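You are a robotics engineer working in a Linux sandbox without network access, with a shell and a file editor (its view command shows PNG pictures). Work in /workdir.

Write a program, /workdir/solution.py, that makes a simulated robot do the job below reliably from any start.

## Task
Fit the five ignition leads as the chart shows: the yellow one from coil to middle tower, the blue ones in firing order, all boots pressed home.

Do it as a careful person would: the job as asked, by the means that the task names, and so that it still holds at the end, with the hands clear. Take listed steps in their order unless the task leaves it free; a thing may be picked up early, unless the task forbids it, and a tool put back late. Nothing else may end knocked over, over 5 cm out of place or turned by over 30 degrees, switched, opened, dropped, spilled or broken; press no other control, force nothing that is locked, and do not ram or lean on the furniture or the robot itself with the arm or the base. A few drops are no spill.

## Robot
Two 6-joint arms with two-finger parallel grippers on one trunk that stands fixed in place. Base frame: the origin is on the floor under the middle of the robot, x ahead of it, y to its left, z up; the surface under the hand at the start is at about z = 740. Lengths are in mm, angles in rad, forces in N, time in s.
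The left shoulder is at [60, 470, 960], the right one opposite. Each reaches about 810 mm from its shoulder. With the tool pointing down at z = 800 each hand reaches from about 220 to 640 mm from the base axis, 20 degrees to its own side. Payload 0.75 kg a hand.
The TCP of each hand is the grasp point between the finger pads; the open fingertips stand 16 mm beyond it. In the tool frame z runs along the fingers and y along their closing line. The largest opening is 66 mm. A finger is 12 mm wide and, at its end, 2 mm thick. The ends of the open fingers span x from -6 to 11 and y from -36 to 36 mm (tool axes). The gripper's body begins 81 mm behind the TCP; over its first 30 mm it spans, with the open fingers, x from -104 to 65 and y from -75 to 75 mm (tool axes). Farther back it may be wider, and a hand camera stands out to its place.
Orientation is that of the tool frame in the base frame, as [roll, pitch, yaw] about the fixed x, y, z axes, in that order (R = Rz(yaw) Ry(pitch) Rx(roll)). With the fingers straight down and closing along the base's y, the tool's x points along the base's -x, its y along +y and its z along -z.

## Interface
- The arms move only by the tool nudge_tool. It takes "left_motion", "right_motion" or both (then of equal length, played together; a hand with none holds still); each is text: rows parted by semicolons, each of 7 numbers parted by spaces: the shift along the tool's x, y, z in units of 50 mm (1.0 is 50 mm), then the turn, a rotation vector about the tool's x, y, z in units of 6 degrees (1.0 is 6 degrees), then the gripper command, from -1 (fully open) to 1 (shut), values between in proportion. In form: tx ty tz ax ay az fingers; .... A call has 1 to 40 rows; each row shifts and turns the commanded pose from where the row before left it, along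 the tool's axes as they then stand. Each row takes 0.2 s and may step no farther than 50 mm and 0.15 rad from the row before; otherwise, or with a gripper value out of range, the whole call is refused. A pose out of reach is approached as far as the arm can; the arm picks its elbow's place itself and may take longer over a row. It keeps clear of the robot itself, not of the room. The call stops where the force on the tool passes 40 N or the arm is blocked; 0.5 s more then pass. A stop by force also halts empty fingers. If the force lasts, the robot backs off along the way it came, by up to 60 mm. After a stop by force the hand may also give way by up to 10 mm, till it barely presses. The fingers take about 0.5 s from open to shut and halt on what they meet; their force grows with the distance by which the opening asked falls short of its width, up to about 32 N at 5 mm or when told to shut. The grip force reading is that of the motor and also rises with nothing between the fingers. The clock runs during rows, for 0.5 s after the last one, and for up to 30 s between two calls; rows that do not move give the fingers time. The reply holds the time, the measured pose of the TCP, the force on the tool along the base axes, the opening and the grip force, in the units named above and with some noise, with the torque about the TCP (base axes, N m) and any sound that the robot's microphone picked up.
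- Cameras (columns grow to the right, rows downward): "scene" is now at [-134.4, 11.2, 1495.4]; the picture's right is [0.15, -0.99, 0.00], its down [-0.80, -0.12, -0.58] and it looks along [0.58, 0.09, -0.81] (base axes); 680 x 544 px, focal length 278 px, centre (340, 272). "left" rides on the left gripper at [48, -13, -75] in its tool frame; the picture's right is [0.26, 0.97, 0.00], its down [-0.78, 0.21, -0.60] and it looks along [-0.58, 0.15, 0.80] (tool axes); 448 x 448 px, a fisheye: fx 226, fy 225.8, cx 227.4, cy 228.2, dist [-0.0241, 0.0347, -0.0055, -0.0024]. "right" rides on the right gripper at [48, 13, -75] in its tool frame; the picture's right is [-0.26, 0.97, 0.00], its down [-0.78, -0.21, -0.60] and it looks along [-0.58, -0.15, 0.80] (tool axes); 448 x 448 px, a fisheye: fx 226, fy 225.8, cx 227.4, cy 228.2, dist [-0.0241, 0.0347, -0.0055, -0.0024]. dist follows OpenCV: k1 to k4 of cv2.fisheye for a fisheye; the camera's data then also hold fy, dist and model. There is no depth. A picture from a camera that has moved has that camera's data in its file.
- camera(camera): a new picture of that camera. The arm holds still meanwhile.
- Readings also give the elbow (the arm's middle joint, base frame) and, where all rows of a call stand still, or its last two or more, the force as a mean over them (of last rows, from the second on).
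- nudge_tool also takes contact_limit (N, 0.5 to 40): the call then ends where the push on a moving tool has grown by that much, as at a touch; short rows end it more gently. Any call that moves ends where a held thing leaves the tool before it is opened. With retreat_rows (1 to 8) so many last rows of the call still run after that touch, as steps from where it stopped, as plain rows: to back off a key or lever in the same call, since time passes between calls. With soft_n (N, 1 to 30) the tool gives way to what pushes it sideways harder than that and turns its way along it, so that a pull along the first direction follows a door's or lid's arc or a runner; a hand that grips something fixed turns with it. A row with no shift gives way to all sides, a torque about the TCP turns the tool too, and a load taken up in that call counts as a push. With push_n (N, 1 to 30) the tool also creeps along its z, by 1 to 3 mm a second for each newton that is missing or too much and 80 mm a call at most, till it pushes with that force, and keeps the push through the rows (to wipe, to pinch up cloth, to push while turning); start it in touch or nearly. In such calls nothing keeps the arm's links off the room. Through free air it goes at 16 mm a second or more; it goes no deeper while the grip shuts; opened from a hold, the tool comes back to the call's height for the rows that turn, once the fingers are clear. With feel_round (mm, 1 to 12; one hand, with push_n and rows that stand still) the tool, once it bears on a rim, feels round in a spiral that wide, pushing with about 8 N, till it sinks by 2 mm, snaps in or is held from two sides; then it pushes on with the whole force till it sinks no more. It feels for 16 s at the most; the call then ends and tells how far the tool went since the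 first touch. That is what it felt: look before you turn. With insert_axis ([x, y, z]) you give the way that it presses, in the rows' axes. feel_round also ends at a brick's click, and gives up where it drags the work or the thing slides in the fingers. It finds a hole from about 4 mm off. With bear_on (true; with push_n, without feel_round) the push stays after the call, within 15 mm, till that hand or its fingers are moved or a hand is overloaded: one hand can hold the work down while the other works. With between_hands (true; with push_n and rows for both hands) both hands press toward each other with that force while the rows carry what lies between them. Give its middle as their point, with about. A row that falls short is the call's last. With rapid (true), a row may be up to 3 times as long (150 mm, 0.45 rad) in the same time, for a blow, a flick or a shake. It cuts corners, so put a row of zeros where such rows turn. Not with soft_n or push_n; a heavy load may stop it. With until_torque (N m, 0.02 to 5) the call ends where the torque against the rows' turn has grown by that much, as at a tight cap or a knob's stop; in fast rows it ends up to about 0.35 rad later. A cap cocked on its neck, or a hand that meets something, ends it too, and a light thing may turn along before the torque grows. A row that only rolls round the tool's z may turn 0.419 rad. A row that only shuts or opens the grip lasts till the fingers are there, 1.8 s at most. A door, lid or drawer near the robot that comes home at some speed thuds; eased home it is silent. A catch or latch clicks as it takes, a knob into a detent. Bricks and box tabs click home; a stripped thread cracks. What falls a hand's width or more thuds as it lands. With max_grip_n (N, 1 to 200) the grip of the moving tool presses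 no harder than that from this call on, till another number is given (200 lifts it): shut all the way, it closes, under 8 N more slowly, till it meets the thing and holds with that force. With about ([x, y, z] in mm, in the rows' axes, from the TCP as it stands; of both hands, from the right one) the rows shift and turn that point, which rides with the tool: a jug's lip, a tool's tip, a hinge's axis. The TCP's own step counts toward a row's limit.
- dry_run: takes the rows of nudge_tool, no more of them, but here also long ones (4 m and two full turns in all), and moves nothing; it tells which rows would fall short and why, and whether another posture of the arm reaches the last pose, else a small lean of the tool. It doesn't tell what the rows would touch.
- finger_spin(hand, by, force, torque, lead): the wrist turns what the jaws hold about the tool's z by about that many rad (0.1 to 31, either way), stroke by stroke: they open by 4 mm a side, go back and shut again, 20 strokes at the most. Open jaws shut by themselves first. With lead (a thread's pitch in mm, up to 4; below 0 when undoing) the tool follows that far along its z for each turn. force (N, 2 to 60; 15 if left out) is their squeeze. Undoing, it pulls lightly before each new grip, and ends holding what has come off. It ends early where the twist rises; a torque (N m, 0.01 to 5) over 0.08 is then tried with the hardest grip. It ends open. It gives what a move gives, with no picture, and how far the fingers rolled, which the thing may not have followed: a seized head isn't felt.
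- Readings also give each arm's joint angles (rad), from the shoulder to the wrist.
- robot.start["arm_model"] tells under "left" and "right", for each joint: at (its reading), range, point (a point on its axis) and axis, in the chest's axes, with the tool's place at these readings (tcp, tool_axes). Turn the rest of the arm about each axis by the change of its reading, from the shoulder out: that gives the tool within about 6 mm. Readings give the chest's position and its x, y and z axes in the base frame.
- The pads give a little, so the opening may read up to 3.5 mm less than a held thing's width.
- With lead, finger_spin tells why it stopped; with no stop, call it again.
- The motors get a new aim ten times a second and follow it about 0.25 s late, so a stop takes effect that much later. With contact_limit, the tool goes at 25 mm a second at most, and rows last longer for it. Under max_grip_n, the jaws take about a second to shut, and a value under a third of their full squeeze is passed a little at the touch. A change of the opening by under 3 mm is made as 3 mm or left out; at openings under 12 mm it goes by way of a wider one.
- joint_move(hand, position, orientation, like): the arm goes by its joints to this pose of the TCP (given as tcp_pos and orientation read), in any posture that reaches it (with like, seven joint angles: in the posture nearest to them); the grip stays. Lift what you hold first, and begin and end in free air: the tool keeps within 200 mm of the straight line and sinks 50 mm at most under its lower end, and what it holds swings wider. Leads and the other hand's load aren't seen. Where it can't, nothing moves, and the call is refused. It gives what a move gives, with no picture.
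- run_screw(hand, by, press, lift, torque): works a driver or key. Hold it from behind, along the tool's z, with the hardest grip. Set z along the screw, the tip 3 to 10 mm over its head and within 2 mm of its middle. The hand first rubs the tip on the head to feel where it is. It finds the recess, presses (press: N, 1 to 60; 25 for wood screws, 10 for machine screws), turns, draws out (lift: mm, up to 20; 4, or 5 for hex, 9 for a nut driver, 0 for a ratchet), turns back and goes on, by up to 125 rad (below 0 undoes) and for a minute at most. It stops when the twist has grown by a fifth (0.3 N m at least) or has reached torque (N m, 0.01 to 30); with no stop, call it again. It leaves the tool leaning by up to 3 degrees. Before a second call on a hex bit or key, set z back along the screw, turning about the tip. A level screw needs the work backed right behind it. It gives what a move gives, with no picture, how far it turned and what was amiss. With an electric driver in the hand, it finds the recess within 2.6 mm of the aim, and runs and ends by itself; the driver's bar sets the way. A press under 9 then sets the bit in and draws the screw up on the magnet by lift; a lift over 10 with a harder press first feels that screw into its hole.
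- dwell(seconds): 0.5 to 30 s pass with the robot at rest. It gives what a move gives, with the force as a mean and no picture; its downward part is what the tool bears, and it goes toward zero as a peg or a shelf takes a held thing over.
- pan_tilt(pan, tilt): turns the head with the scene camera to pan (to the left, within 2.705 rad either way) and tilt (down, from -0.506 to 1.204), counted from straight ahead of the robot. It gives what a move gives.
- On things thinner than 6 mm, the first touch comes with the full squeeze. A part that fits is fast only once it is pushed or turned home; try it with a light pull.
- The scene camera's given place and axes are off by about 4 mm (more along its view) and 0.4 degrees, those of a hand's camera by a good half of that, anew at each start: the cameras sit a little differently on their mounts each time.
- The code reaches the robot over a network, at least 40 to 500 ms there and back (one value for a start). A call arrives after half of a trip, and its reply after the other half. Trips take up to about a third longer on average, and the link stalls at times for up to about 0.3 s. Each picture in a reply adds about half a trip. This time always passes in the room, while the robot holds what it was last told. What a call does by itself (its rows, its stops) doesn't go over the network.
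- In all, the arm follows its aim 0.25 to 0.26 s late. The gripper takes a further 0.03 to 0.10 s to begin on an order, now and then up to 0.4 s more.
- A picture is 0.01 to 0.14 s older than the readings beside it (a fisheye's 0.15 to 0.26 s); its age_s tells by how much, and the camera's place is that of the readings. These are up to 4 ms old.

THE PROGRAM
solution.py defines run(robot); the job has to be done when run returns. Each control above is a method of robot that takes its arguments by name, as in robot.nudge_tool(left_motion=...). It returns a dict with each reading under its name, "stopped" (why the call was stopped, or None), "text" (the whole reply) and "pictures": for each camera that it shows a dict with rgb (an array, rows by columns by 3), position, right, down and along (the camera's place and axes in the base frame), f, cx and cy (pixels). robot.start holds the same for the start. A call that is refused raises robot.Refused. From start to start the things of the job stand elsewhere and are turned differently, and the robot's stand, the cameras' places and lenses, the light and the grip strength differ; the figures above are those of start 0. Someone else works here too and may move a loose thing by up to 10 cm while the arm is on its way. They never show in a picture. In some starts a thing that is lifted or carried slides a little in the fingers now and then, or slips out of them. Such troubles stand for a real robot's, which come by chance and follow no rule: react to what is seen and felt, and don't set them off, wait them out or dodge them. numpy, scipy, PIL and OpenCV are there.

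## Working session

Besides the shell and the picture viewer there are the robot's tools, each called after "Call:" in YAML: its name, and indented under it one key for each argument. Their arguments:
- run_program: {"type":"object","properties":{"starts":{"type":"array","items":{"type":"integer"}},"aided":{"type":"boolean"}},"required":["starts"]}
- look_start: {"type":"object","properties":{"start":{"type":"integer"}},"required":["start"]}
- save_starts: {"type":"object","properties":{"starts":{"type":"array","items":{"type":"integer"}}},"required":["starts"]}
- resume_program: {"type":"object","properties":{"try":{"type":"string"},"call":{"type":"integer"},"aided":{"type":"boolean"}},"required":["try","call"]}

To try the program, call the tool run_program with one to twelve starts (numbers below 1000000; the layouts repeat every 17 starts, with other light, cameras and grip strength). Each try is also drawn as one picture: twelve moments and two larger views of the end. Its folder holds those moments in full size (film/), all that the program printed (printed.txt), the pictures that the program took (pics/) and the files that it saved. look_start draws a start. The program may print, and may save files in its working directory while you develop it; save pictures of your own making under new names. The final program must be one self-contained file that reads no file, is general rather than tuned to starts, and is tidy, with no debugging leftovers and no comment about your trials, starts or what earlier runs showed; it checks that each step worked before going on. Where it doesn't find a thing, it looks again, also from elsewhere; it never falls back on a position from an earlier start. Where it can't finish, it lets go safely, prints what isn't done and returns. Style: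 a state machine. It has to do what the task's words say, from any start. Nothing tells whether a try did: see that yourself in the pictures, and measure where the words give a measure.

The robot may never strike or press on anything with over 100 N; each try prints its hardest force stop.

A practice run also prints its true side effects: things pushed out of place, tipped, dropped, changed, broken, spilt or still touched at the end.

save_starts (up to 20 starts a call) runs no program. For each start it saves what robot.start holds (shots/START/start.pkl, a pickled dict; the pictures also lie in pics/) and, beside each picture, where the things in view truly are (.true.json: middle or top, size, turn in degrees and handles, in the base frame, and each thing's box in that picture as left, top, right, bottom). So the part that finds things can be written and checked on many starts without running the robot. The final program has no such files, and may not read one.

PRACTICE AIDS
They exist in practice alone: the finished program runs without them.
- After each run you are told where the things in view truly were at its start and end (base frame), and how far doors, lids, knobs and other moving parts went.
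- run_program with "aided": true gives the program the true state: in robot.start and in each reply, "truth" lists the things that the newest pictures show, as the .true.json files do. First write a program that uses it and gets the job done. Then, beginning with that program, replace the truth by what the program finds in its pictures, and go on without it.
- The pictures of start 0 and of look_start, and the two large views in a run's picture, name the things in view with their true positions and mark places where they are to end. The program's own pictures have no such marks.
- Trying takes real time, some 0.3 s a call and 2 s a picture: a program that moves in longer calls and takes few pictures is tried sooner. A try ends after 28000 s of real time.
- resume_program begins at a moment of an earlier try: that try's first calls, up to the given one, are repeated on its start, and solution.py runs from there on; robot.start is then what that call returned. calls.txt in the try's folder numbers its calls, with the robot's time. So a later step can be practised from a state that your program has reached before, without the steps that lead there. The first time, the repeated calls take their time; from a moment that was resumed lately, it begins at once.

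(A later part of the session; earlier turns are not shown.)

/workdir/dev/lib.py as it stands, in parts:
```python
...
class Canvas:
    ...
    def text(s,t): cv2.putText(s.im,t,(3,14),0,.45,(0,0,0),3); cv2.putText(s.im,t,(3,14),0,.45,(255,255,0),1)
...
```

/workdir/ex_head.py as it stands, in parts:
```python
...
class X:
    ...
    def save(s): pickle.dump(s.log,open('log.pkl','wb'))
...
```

Call:
run_program:
  starts: [114,115,116,117,118,119,120,121,122,123,124]

```text
start 114: the program ran to its end; ended at 874 s after 467 calls; force stops 0; side effects: none; picture: runs/038_start114/film.png
truly, at the start (base frame, mm): blue plug lead middle [295.0, 97.0, 744.0]; plug boot middle [292.0, 378.0, 749.0], turned -179.0 degrees; tower boot middle [299.0, -177.0, 748.0], turned -179.0 degrees; blue plug lead middle [352.0, 207.0, 744.0]; plug boot middle [369.0, 447.0, 749.0], turned 176.0 degrees; tower boot middle [336.0, -27.0, 748.0], turned 176.0 degrees; blue plug lead middle [368.0, -34.0, 744.0]; plug boot middle [372.0, 207.0, 749.0], turned 179.0 degrees; tower boot middle [364.0, -268.0, 748.0], turned 179.0 degrees; blue plug lead middle [428.0, 274.0, 745.0]; plug boot middle [447.0, 469.0, 749.0], turned 175.0 degrees; tower boot middle [410.0, 86.0, 748.0], turned 175.0 degrees; yellow coil lead middle [430.0, -171.0, 745.0]; tower boot middle [429.0, -27.0, 748.0], turned -179.0 degrees; tower boot middle [432.0, -315.0, 748.0], turned -179.0 degrees
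truly, at the end (base frame, mm): blue plug lead middle [550.0, 160.0, 956.0]; plug boot middle [525.0, 325.0, 821.0], turned -152.0 degrees; tower boot middle [550.0, -5.0, 846.0], turned 32.0 degrees; blue plug lead middle [547.0, 56.0, 951.0]; plug boot middle [525.0, 165.0, 821.0], turned -157.0 degrees; tower boot middle [550.0, -55.0, 846.0], turned 20.0 degrees; blue plug lead middle [529.0, 126.0, 945.0]; plug boot middle [525.0, 245.0, 821.0], turned -157.0 degrees; tower boot middle [500.0, -5.0, 846.0], turned 28.0 degrees; blue plug lead middle [516.0, 18.0, 936.0]; plug boot middle [525.0, 85.0, 821.0], turned -158.0 degrees; tower boot middle [500.0, -55.0, 846.0], turned 21.0 degrees; yellow coil lead middle [524.0, -84.0, 927.0]; tower boot middle [530.0, -142.0, 858.0], turned 50.0 degrees; tower boot middle [525.0, -30.0, 846.0], turned 23.0 degrees
all five leads are fitted

start 115: the program ran to its end; ended at 974 s after 443 calls; force stops 0; side effects: none; picture: runs/038_start115/film.png
truly, at the start (base frame, mm): blue plug lead middle [359.0, -150.0, 748.0]; plug boot middle [468.0, 102.0, 756.0], turned -33.0 degrees; tower boot middle [330.0, -418.0, 748.0], turned -180.0 degrees; blue plug lead middle [341.0, 50.0, 744.0]; plug boot middle [319.0, 289.0, 749.0], turned -177.0 degrees; tower boot middle [356.0, -184.0, 748.0], turned 180.0 degrees; blue plug lead middle [392.0, -160.0, 744.0]; plug boot middle [399.0, 81.0, 749.0], turned 179.0 degrees; tower boot middle [384.0, -394.0, 748.0], turned 178.0 degrees; blue plug lead middle [466.0, 126.0, 745.0]; plug boot middle [476.0, 322.0, 749.0], turned 177.0 degrees; tower boot middle [455.0, -63.0, 748.0], turned 177.0 degrees; yellow coil lead middle [468.0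, -333.0, 745.0]; tower boot middle [472.0, -189.0, 748.0], turned 178.0 degrees; tower boot middle [464.0, -477.0, 748.0], turned 178.0 degrees
truly, at the end (base frame, mm): blue plug lead middle [603.0, 18.0, 956.0]; plug boot middle [575.0, 175.0, 821.0], turned 161.0 degrees; tower boot middle [600.0, -155.0, 846.0], turned 67.0 degrees; blue plug lead middle [578.0, -24.0, 945.0]; plug boot middle [575.0, 95.0, 821.0], turned -157.0 degrees; tower boot middle [550.0, -155.0, 846.0], turned 23.0 degrees; blue plug lead middle [600.0, -86.0, 951.0]; plug boot middle [575.0, 15.0, 821.0], turned -172.0 degrees; tower boot middle [600.0, -205.0, 846.0], turned 23.0 degrees; blue plug lead middle [565.0, -133.0, 936.0]; plug boot middle [575.0, -65.0, 821.0], turned 172.0 degrees; tower boot middle [550.0, -205.0, 846.0], turned 22.0 degrees; yellow coil lead middle [585.0, -236.0, 927.0]; tower boot middle [580.0, -292.0, 858.0], turned -68.0 degrees; tower boot middle [575.0, -180.0, 846.0], turned 23.0 degrees
all five leads are fitted

start 116: the program ran to its end; ended at 765 s after 456 calls; force stops 0; side effects: none; picture: runs/038_start116/film.png
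truly, at the start (base frame, mm): blue plug lead middle [292.0, 36.0, 744.0]; plug boot middle [277.0, 316.0, 749.0], turned -177.0 degrees; tower boot middle [308.0, -238.0, 748.0], turned -177.0 degrees; blue plug lead middle [325.0, 196.0, 744.0]; plug boot middle [306.0, 437.0, 749.0], turned -176.0 degrees; tower boot middle [342.0, -37.0, 748.0], turned -176.0 degrees; blue plug lead middle [366.0, -125.0, 744.0]; plug boot middle [381.0, 116.0, 749.0], turned 176.0 degrees; tower boot middle [351.0, -358.0, 748.0], turned 176.0 degrees; blue plug lead middle [437.0, 244.0, 745.0]; plug boot middle [451.0, 439.0, 749.0], turned 176.0 degrees; tower boot middle [424.0, 55.0, 748.0], turned 176.0 degrees; yellow coil lead middle [419.0, -262.0, 745.0]; tower boot middle [419.0, -118.0, 748.0], turned -180.0 degrees; tower boot middle [419.0, -406.0, 748.0], turned -180.0 degrees
truly, at the end (base frame, mm): blue plug lead middle [554.0, 69.0, 955.0]; plug boot middle [525.0, 225.0, 821.0], turned -155.0 degrees; tower boot middle [550.0, -105.0, 846.0], turned 25.0 degrees; blue plug lead middle [528.0, 19.0, 946.0]; plug boot middle [525.0, 145.0, 821.0], turned -157.0 degrees; tower boot middle [500.0, -105.0, 846.0], turned 22.0 degrees; blue plug lead middle [546.0, -44.0, 951.0]; plug boot middle [525.0, 65.0, 821.0], turned -157.0 degrees; tower boot middle [550.0, -155.0, 846.0], turned 19.0 degrees; blue plug lead middle [515.0, -83.0, 936.0]; plug boot middle [525.0, -15.0, 821.0], turned -177.0 degrees; tower boot middle [500.0, -155.0, 846.0], turned 22.0 degrees; yellow coil lead middle [537.0, -187.0, 925.0]; tower boot middle [530.0, -242.0, 858.0], turned -75.0 degrees; tower boot middle [525.0, -130.0, 846.0], turned 24.0 degrees
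seat_second: the boot is not to be made out in the right fingers
all five leads are fitted

start 117: the program ran to its end; ended at 935 s after 600 calls; force stops 0; side effects: none; picture: runs/038_start117/film.png
truly, at the start (base frame, mm): blue plug lead middle [283.0, -67.0, 744.0]; plug boot middle [284.0, 214.0, 749.0], turned 180.0 degrees; tower boot middle [283.0, -341.0, 748.0], turned 180.0 degrees; blue plug lead middle [330.0, 106.0, 744.0]; plug boot middle [318.0, 346.0, 749.0], turned -177.0 degrees; tower boot middle [341.0, -128.0, 748.0], turned -177.0 degrees; blue plug lead middle [370.0, -161.0, 744.0]; plug boot middle [383.0, 80.0, 749.0], turned 177.0 degrees; tower boot middle [357.0, -395.0, 748.0], turned 177.0 degrees; blue plug lead middle [436.0, 185.0, 745.0]; plug boot middle [448.0, 380.0, 749.0], turned 177.0 degrees; tower boot middle [425.0, -4.0, 748.0], turned 177.0 degrees; yellow coil lead middle [444.0, -309.0, 745.0]; tower boot middle [416.0, -168.0, 748.0], turned -169.0 degrees; tower boot middle [473.0, -450.0, 748.0], turned -169.0 degrees
truly, at the end (base frame, mm): blue plug lead middle [551.0, 9.0, 956.0]; plug boot middle [525.0, 175.0, 821.0], turned -158.0 degrees; tower boot middle [550.0, -155.0, 846.0], turned 16.0 degrees; blue plug lead middle [549.0, -86.0, 951.0]; plug boot middle [525.0, 15.0, 821.0], turned -155.0 degrees; tower boot middle [550.0, -205.0, 846.0], turned 23.0 degrees; blue plug lead middle [529.0, -25.0, 945.0]; plug boot middle [525.0, 95.0, 821.0], turned -155.0 degrees; tower boot middle [500.0, -155.0, 846.0], turned 23.0 degrees; blue plug lead middle [517.0, -130.0, 936.0]; plug boot middle [525.0, -65.0, 821.0], turned -178.0 degrees; tower boot middle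 [500.0, -205.0, 846.0], turned 19.0 degrees; yellow coil lead middle [534.0, -236.0, 927.0]; tower boot middle [530.0, -292.0, 858.0], turned -70.0 degrees; tower boot middle [525.0, -180.0, 846.0], turned 23.0 degrees
all five leads are fitted

start 118: the program ran to its end; ended at 786 s after 450 calls; force stops 0; side effects: none; picture: runs/038_start118/film.png
truly, at the start (base frame, mm): blue plug lead middle [277.0, -72.0, 744.0]; plug boot middle [272.0, 209.0, 749.0], turned -179.0 degrees; tower boot middle [282.0, -346.0, 748.0], turned -179.0 degrees; blue plug lead middle [308.0, 129.0, 744.0]; plug boot middle [274.0, 368.0, 749.0], turned -172.0 degrees; tower boot middle [341.0, -103.0, 748.0], turned -172.0 degrees; blue plug lead middle [360.0, 20.0, 744.0]; plug boot middle [357.0, 261.0, 749.0], turned -179.0 degrees; tower boot middle [363.0, -214.0, 748.0], turned -179.0 degrees; blue plug lead middle [397.0, 242.0, 745.0]; plug boot middle [399.0, 438.0, 749.0], turned 179.0 degrees; tower boot middle [394.0, 53.0, 748.0], turned 179.0 degrees; yellow coil lead middle [407.0, -166.0, 745.0]; tower boot middle [400.0, -22.0, 748.0], turned -177.0 degrees; tower boot middle [413.0, -310.0, 748.0], turned -177.0 degrees
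truly, at the end (base frame, mm): blue plug lead middle [555.0, 70.0, 955.0]; plug boot middle [525.0, 225.0, 821.0], turned -157.0 degrees; tower boot middle [550.0, -105.0, 846.0], turned 24.0 degrees; blue plug lead middle [529.0, 26.0, 945.0]; plug boot middle [525.0, 145.0, 821.0], turned -157.0 degrees; tower boot middle [500.0, -105.0, 846.0], turned 23.0 degrees; blue plug lead middle [547.0, -44.0, 951.0]; plug boot middle [525.0, 65.0, 821.0], turned -158.0 degrees; tower boot middle [550.0, -155.0, 846.0], turned 19.0 degrees; blue plug lead middle [516.0, -83.0, 936.0]; plug boot middle [525.0, -15.0, 821.0], turned -178.0 degrees; tower boot middle [500.0, -155.0, 846.0], turned 23.0 degrees; yellow coil lead middle [535.0, -187.0, 927.0]; tower boot middle [530.0, -242.0, 858.0], turned -72.0 degrees; tower boot middle [525.0, -130.0, 846.0], turned 23.0 degrees
all five leads are fitted

start 119: the program ran to its end; ended at 876 s after 518 calls; force stops 0; side effects: none; picture: runs/038_start119/film.png
truly, at the start (base frame, mm): blue plug lead middle [287.0, -14.0, 744.0]; plug boot middle [293.0, 267.0, 749.0], turned 179.0 degrees; tower boot middle [282.0, -288.0, 748.0], turned 179.0 degrees; blue plug lead middle [318.0, 147.0, 744.0]; plug boot middle [335.0, 387.0, 749.0], turned 176.0 degrees; tower boot middle [302.0, -87.0, 748.0], turned 176.0 degrees; blue plug lead middle [407.0, -122.0, 744.0]; plug boot middle [356.0, 113.0, 749.0], turned -174.0 degrees; tower boot middle [468.0, -348.0, 748.0], turned -166.0 degrees; blue plug lead middle [377.0, 132.0, 748.0]; plug boot middle [380.0, 327.0, 749.0], turned -178.0 degrees; tower boot middle [345.0, -53.0, 749.0], turned -7.0 degrees; yellow coil lead middle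 [358.0, -244.0, 745.0]; tower boot middle [365.0, -100.0, 748.0], turned 178.0 degrees; tower boot middle [343.0, -387.0, 748.0], turned 173.0 degrees; wiring chart middle [793.0, -97.0, 873.0], turned -96.0 degrees
truly, at the end (base frame, mm): blue plug lead middle [554.0, 69.0, 955.0]; plug boot middle [525.0, 225.0, 821.0], turned -159.0 degrees; tower boot middle [550.0, -105.0, 846.0], turned 23.0 degrees; blue plug lead middle [547.0, -44.0, 951.0]; plug boot middle [525.0, 65.0, 821.0], turned -158.0 degrees; tower boot middle [550.0, -155.0, 846.0], turned 20.0 degrees; blue plug lead middle [530.0, 23.0, 945.0]; plug boot middle [525.0, 145.0, 821.0], turned -157.0 degrees; tower boot middle [500.0, -105.0, 846.0], turned 19.0 degrees; blue plug lead middle [514.0, -78.0, 935.0]; plug boot middle [525.0, -15.0, 821.0], turned -42.0 degrees; tower boot middle [500.0, -155.0, 846.0], turned -112.0 degrees; yellow coil lead middle [540.0, -191.0, 924.0]; tower boot middle [525.0, -130.0, 846.0], turned -157.0 degrees; tower boot middle [530.0, -242.0, 858.0], turned 104.0 degrees
all five leads are fitted

start 120: the program ran to its end; ended at 853 s after 430 calls; force stops 0; side effects: none; picture: runs/038_start120/film.png
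truly, at the start (base frame, mm): blue plug lead middle [283.0, -73.0, 744.0]; plug boot middle [274.0, 208.0, 749.0], turned -178.0 degrees; tower boot middle [292.0, -347.0, 748.0], turned -178.0 degrees; blue plug lead middle [342.0, 12.0, 744.0]; plug boot middle [376.0, 251.0, 749.0], turned 173.0 degrees; tower boot middle [308.0, -220.0, 748.0], turned 172.0 degrees; blue plug lead middle [358.0, -104.0, 744.0]; plug boot middle [383.0, 136.0, 749.0], turned 169.0 degrees; tower boot middle [351.0, -337.0, 748.0], turned 178.0 degrees; blue plug lead middle [418.0, 141.0, 745.0]; plug boot middle [409.0, 337.0, 749.0], turned -177.0 degrees; tower boot middle [426.0, -47.0, 748.0], turned -177.0 degrees; yellow coil lead middle [412.0, -332.0, 745.0]; tower boot middle [411.0, -188.0, 748.0], turned -180.0 degrees; tower boot middle [413.0, -476.0, 748.0], turned -180.0 degrees
truly, at the end (base frame, mm): blue plug lead middle [555.0, 20.0, 955.0]; plug boot middle [525.0, 175.0, 821.0], turned -157.0 degrees; tower boot middle [550.0, -155.0, 846.0], turned 23.0 degrees; blue plug lead middle [545.0, -95.0, 952.0]; plug boot middle [525.0, 15.0, 821.0], turned -173.0 degrees; tower boot middle [550.0, -205.0, 846.0], turned 22.0 degrees; blue plug lead middle [529.0, -24.0, 945.0]; plug boot middle [525.0, 95.0, 821.0], turned -157.0 degrees; tower boot middle [500.0, -155.0, 846.0], turned 23.0 degrees; blue plug lead middle [516.0, -133.0, 936.0]; plug boot middle [525.0, -65.0, 821.0], turned 172.0 degrees; tower boot middle [500.0, -205.0, 846.0], turned 23.0 degrees; yellow coil lead middle [535.0, -236.0, 927.0]; tower boot middle [530.0, -292.0, 858.0], turned -67.0 degrees; tower boot middle [525.0, -180.0, 846.0], turned 23.0 degrees
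all five leads are fitted

start 121: the program ran to its end; ended at 776 s after 451 calls; force stops 0; side effects: none; picture: runs/038_start121/film.png
truly, at the start (base frame, mm): blue plug lead middle [310.0, -32.0, 747.0]; plug boot middle [371.0, 241.0, 750.0], turned 145.0 degrees; tower boot middle [277.0, -303.0, 748.0], turned 175.0 degrees; blue plug lead middle [322.0, 136.0, 744.0]; plug boot middle [332.0, 375.0, 749.0], turned 169.0 degrees; tower boot middle [331.0, -98.0, 748.0], turned 180.0 degrees; blue plug lead middle [350.0, -96.0, 744.0]; plug boot middle [356.0, 145.0, 749.0], turned 176.0 degrees; tower boot middle [344.0, -330.0, 748.0], turned 179.0 degrees; blue plug lead middle [396.0, 201.0, 745.0]; plug boot middle [398.0, 397.0, 749.0], turned 179.0 degrees; tower boot middle [394.0, 12.0, 748.0], turned 179.0 degrees; yellow coil lead middle [410.0, -206.0, 745.0]; tower boot middle [400.0, -62.0, 748.0], turned -176.0 degrees; tower boot middle [421.0, -350.0, 748.0], turned -176.0 degrees
truly, at the end (base frame, mm): blue plug lead middle [555.0, 68.0, 955.0]; plug boot middle [525.0, 225.0, 821.0], turned -165.0 degrees; tower boot middle [550.0, -105.0, 846.0], turned 23.0 degrees; blue plug lead middle [547.0, -44.0, 952.0]; plug boot middle [525.0, 65.0, 821.0], turned -159.0 degrees; tower boot middle [550.0, -155.0, 846.0], turned 19.0 degrees; blue plug lead middle [529.0, 26.0, 945.0]; plug boot middle [525.0, 145.0, 821.0], turned -158.0 degrees; tower boot middle [500.0, -105.0, 846.0], turned 23.0 degrees; blue plug lead middle [516.0, -83.0, 936.0]; plug boot middle [525.0, -15.0, 821.0], turned -178.0 degrees; tower boot middle [500.0, -155.0, 846.0], turned 21.0 degrees; yellow coil lead middle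 [538.0, -189.0, 925.0]; tower boot middle [530.0, -242.0, 858.0], turned -82.0 degrees; tower boot middle [525.0, -130.0, 846.0], turned 23.0 degrees
all five leads are fitted

start 122: the program ran to its end; ended at 887 s after 537 calls; force stops 1, the hardest at 40 N; side effects: none; picture: runs/038_start122/film.png
truly, at the start (base frame, mm): blue plug lead middle [352.0, -140.0, 744.0]; plug boot middle [340.0, 140.0, 749.0], turned -177.0 degrees; tower boot middle [366.0, -414.0, 748.0], turned -176.0 degrees; blue plug lead middle [367.0, 92.0, 744.0]; plug boot middle [369.0, 333.0, 749.0], turned 180.0 degrees; tower boot middle [365.0, -142.0, 748.0], turned 180.0 degrees; blue plug lead middle [424.0, -84.0, 745.0]; plug boot middle [431.0, 155.0, 749.0], turned 171.0 degrees; tower boot middle [472.0, -310.0, 749.0], turned -165.0 degrees; blue plug lead middle [484.0, 129.0, 745.0]; plug boot middle [509.0, 323.0, 749.0], turned 173.0 degrees; tower boot middle [461.0, -59.0, 748.0], turned 173.0 degrees; yellow coil lead middle [466.0, -336.0, 745.0]; tower boot middle [446.0, -193.0, 748.0], turned -171.0 degrees; tower boot middle [486.0, -478.0, 748.0], turned -172.0 degrees
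truly, at the end (base frame, mm): blue plug lead middle [604.0, 19.0, 955.0]; plug boot middle [575.0, 175.0, 821.0], turned -158.0 degrees; tower boot middle [600.0, -155.0, 846.0], turned 22.0 degrees; blue plug lead middle [600.0, -87.0, 951.0]; plug boot middle [575.0, 15.0, 821.0], turned -170.0 degrees; tower boot middle [600.0, -205.0, 846.0], turned 22.0 degrees; blue plug lead middle [578.0, -31.0, 946.0]; plug boot middle [575.0, 95.0, 821.0], turned 157.0 degrees; tower boot middle [550.0, -155.0, 846.0], turned 64.0 degrees; blue plug lead middle [565.0, -130.0, 936.0]; plug boot middle [575.0, -65.0, 821.0], turned 175.0 degrees; tower boot middle [550.0, -205.0, 846.0], turned 22.0 degrees; yellow coil lead middle [593.0, -243.0, 922.0]; tower boot middle [580.0, -292.0, 858.0], turned -86.0 degrees; tower boot middle [575.0, -180.0, 846.0], turned 22.0 degrees
all five leads are fitted

start 123: the program ran to its end; ended at 800 s after 487 calls; force stops 0; side effects: none; picture: runs/038_start123/film.png
truly, at the start (base frame, mm): blue plug lead middle [308.0, 26.0, 744.0]; plug boot middle [293.0, 307.0, 749.0], turned -177.0 degrees; tower boot middle [324.0, -248.0, 748.0], turned -177.0 degrees; blue plug lead middle [314.0, 237.0, 744.0]; plug boot middle [294.0, 477.0, 749.0], turned -175.0 degrees; tower boot middle [333.0, 3.0, 748.0], turned -175.0 degrees; blue plug lead middle [367.0, 89.0, 744.0]; plug boot middle [384.0, 330.0, 749.0], turned 176.0 degrees; tower boot middle [350.0, -144.0, 748.0], turned 176.0 degrees; blue plug lead middle [411.0, 297.0, 745.0]; plug boot middle [429.0, 492.0, 749.0], turned 175.0 degrees; tower boot middle [394.0, 109.0, 748.0], turned 175.0 degrees; yellow coil lead middle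 [439.0, -170.0, 745.0]; tower boot middle [422.0, -28.0, 748.0], turned -173.0 degrees; tower boot middle [457.0, -313.0, 748.0], turned -173.0 degrees
truly, at the end (base frame, mm): blue plug lead middle [547.0, 170.0, 957.0]; plug boot middle [525.0, 325.0, 821.0], turned -155.0 degrees; tower boot middle [550.0, -5.0, 846.0], turned 44.0 degrees; blue plug lead middle [527.0, 120.0, 946.0]; plug boot middle [525.0, 245.0, 821.0], turned -159.0 degrees; tower boot middle [500.0, -5.0, 846.0], turned 31.0 degrees; blue plug lead middle [549.0, 64.0, 951.0]; plug boot middle [525.0, 165.0, 821.0], turned -158.0 degrees; tower boot middle [550.0, -55.0, 846.0], turned 28.0 degrees; blue plug lead middle [515.0, 18.0, 936.0]; plug boot middle [525.0, 85.0, 821.0], turned -158.0 degrees; tower boot middle [500.0, -55.0, 846.0], turned 20.0 degrees; yellow coil lead middle [525.0, -84.0, 927.0]; tower boot middle [530.0, -142.0, 858.0], turned 37.0 degrees; tower boot middle [525.0, -30.0, 846.0], turned 28.0 degrees
all five leads are fitted

start 124: the program ran to its end; ended at 1083 s after 515 calls; force stops 0; side effects: none; picture: runs/038_start124/film.png
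truly, at the start (base frame, mm): blue plug lead middle [299.0, -135.0, 744.0]; plug boot middle [286.0, 145.0, 749.0], turned -176.0 degrees; tower boot middle [326.0, -408.0, 748.0], turned -171.0 degrees; blue plug lead middle [362.0, -21.0, 744.0]; plug boot middle [382.0, 219.0, 751.0], turned 176.0 degrees; tower boot middle [350.0, -255.0, 748.0], turned 178.0 degrees; blue plug lead middle [384.0, -124.0, 746.0]; plug boot middle [429.0, 111.0, 750.0], turned 153.0 degrees; tower boot middle [364.0, -357.0, 748.0], turned 176.0 degrees; blue plug lead middle [399.0, 185.0, 745.0]; plug boot middle [378.0, 380.0, 749.0], turned -174.0 degrees; tower boot middle [417.0, -3.0, 748.0], turned -174.0 degrees; yellow coil lead middle [412.0, -284.0, 745.0]; tower boot middle [395.0, -141.0, 748.0], turned -174.0 degrees; tower boot middle [432.0, -426.0, 748.0], turned -172.0 degrees
truly, at the end (base frame, mm): blue plug lead middle [556.0, 19.0, 955.0]; plug boot middle [525.0, 175.0, 821.0], turned -163.0 degrees; tower boot middle [550.0, -155.0, 846.0], turned 22.0 degrees; blue plug lead middle [529.0, -25.0, 945.0]; plug boot middle [525.0, 95.0, 821.0], turned -159.0 degrees; tower boot middle [500.0, -155.0, 846.0], turned 22.0 degrees; blue plug lead middle [551.0, -87.0, 951.0]; plug boot middle [525.0, 15.0, 821.0], turned -167.0 degrees; tower boot middle [550.0, -205.0, 846.0], turned 22.0 degrees; blue plug lead middle [516.0, -133.0, 936.0]; plug boot middle [525.0, -65.0, 821.0], turned 177.0 degrees; tower boot middle [500.0, -205.0, 846.0], turned 21.0 degrees; yellow coil lead middle [538.0, -239.0, 925.0]; tower boot middle [530.0, -292.0, 858.0], turned -72.0 degrees; tower boot middle [525.0, -180.0, 846.0], turned 22.0 degrees
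all five leads are fitted
```

```bash
cd /workdir
cmp solution.py clean_037.py && cmp solution.py runs/038_start122/solution.py && echo same
grep -n -i "stop" runs/038_start122/calls.txt | cut -c1-60,200-330 | head -3; tail -2 runs/038_start122/calls.txt | cut -c1-200; grep -n -i "start [0-9]\|trial\|debug\|earlier run\|pickle" solution.py
python3 - <<'E'
import glob,numpy as np,cv2
from PIL import Image,ImageDraw
ds=sorted(glob.glob('runs/03[78]_start*'),key=lambda d:int(d.split('start')[1]))
W=Image.new('RGB',(6*320,3*300))
for k,d in enumerate(ds):
    f=sorted(glob.glob(d+'/pics/*scene*.png'))
    im=Image.open(f[min(1,len(f)-1)]).convert('RGB'); a=np.asarray(im).astype(float)
    red=(a[...,0]>2*a[...,1])&(a[...,0]>100)
    y,x=np.unravel_index(cv2.blur(red.astype(np.float32),(81,21)).argmax(),red.shape)
    c=im.crop((x-65,y-125,x+95,y+25)).resize((320,300),Image.LANCZOS)
    ImageDraw.Draw(c).text((3,3),d.split('_')[1],fill='yellow'); W.paste(c,(320*(k%6),300*(k//6)))
W.save('view/charts.png')
E
```

```text
same
536 882.8 s camera
537 887.2 s nudge_tool
```

View /workdir/view/charts.png

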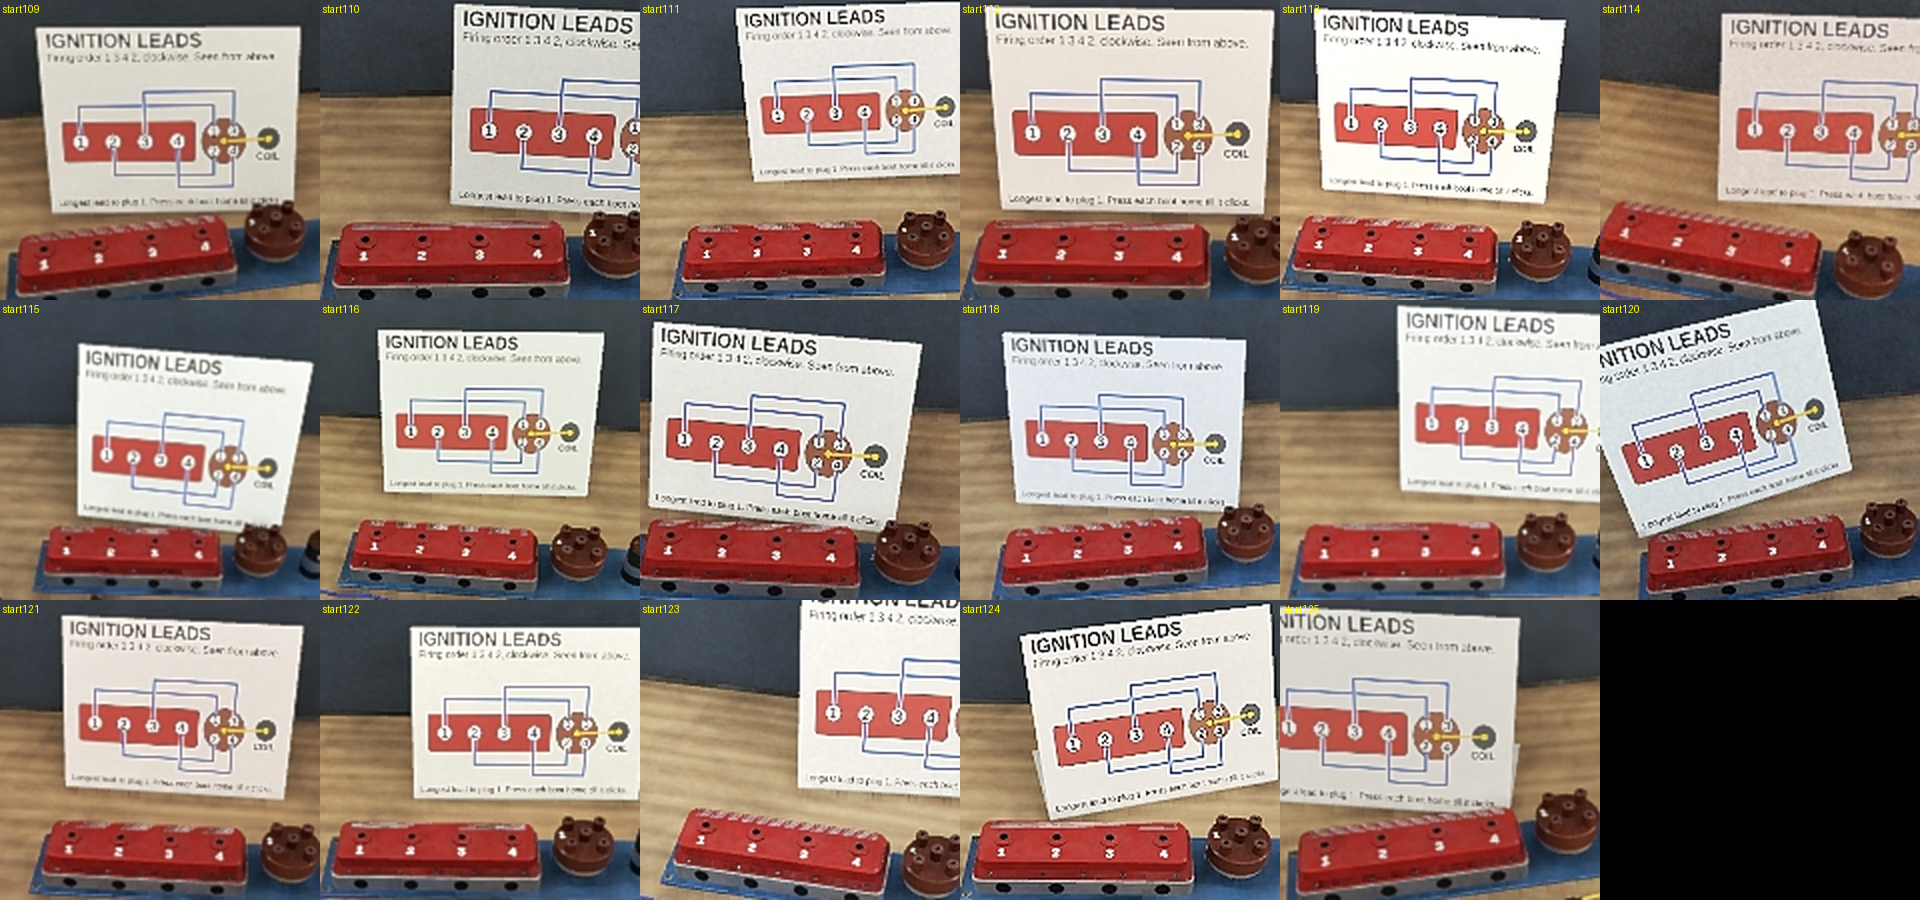

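View /workdir/runs/038_start122/film.png

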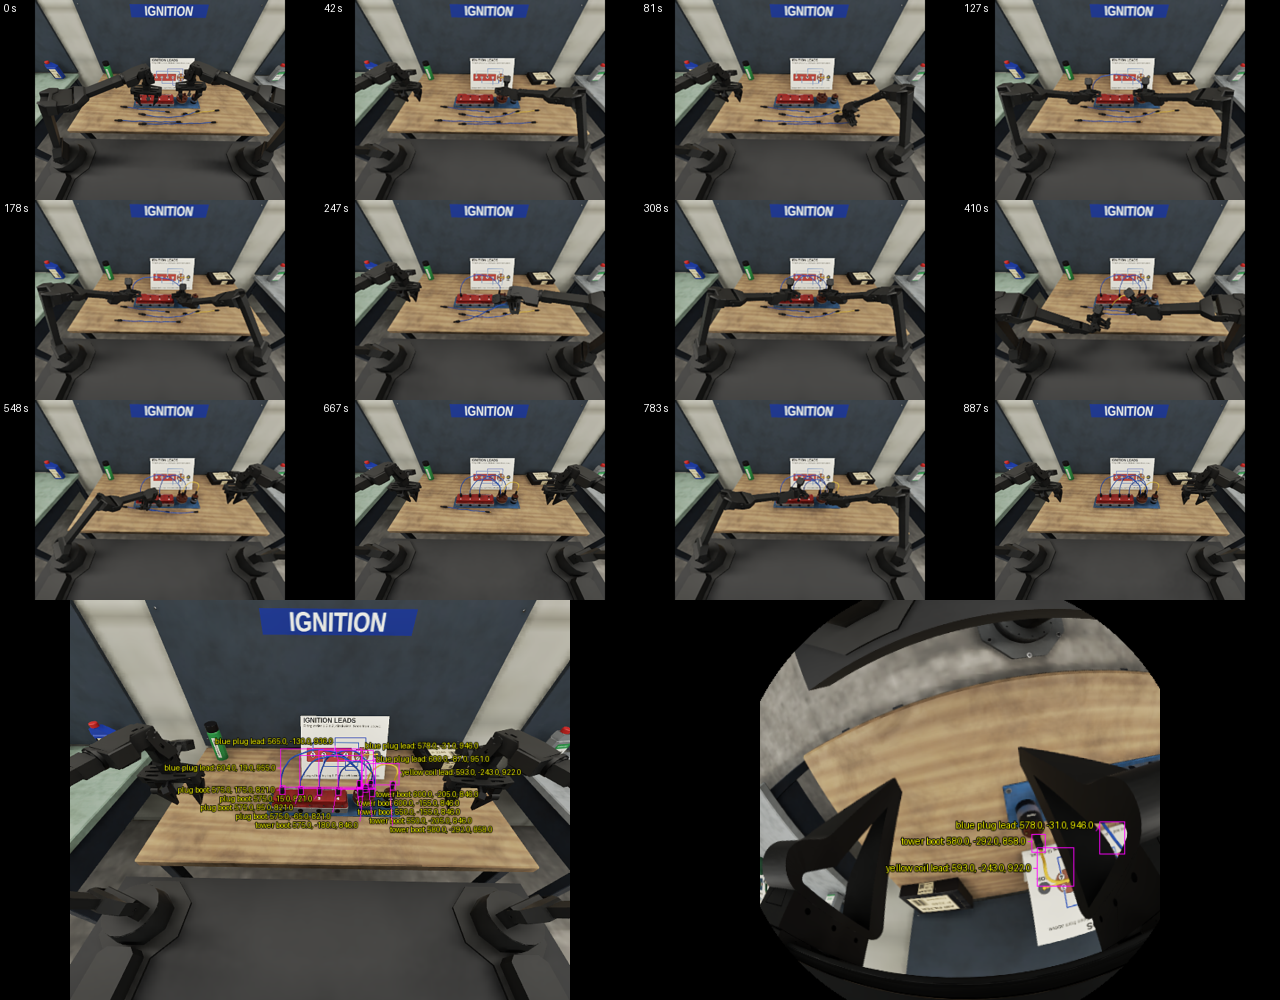

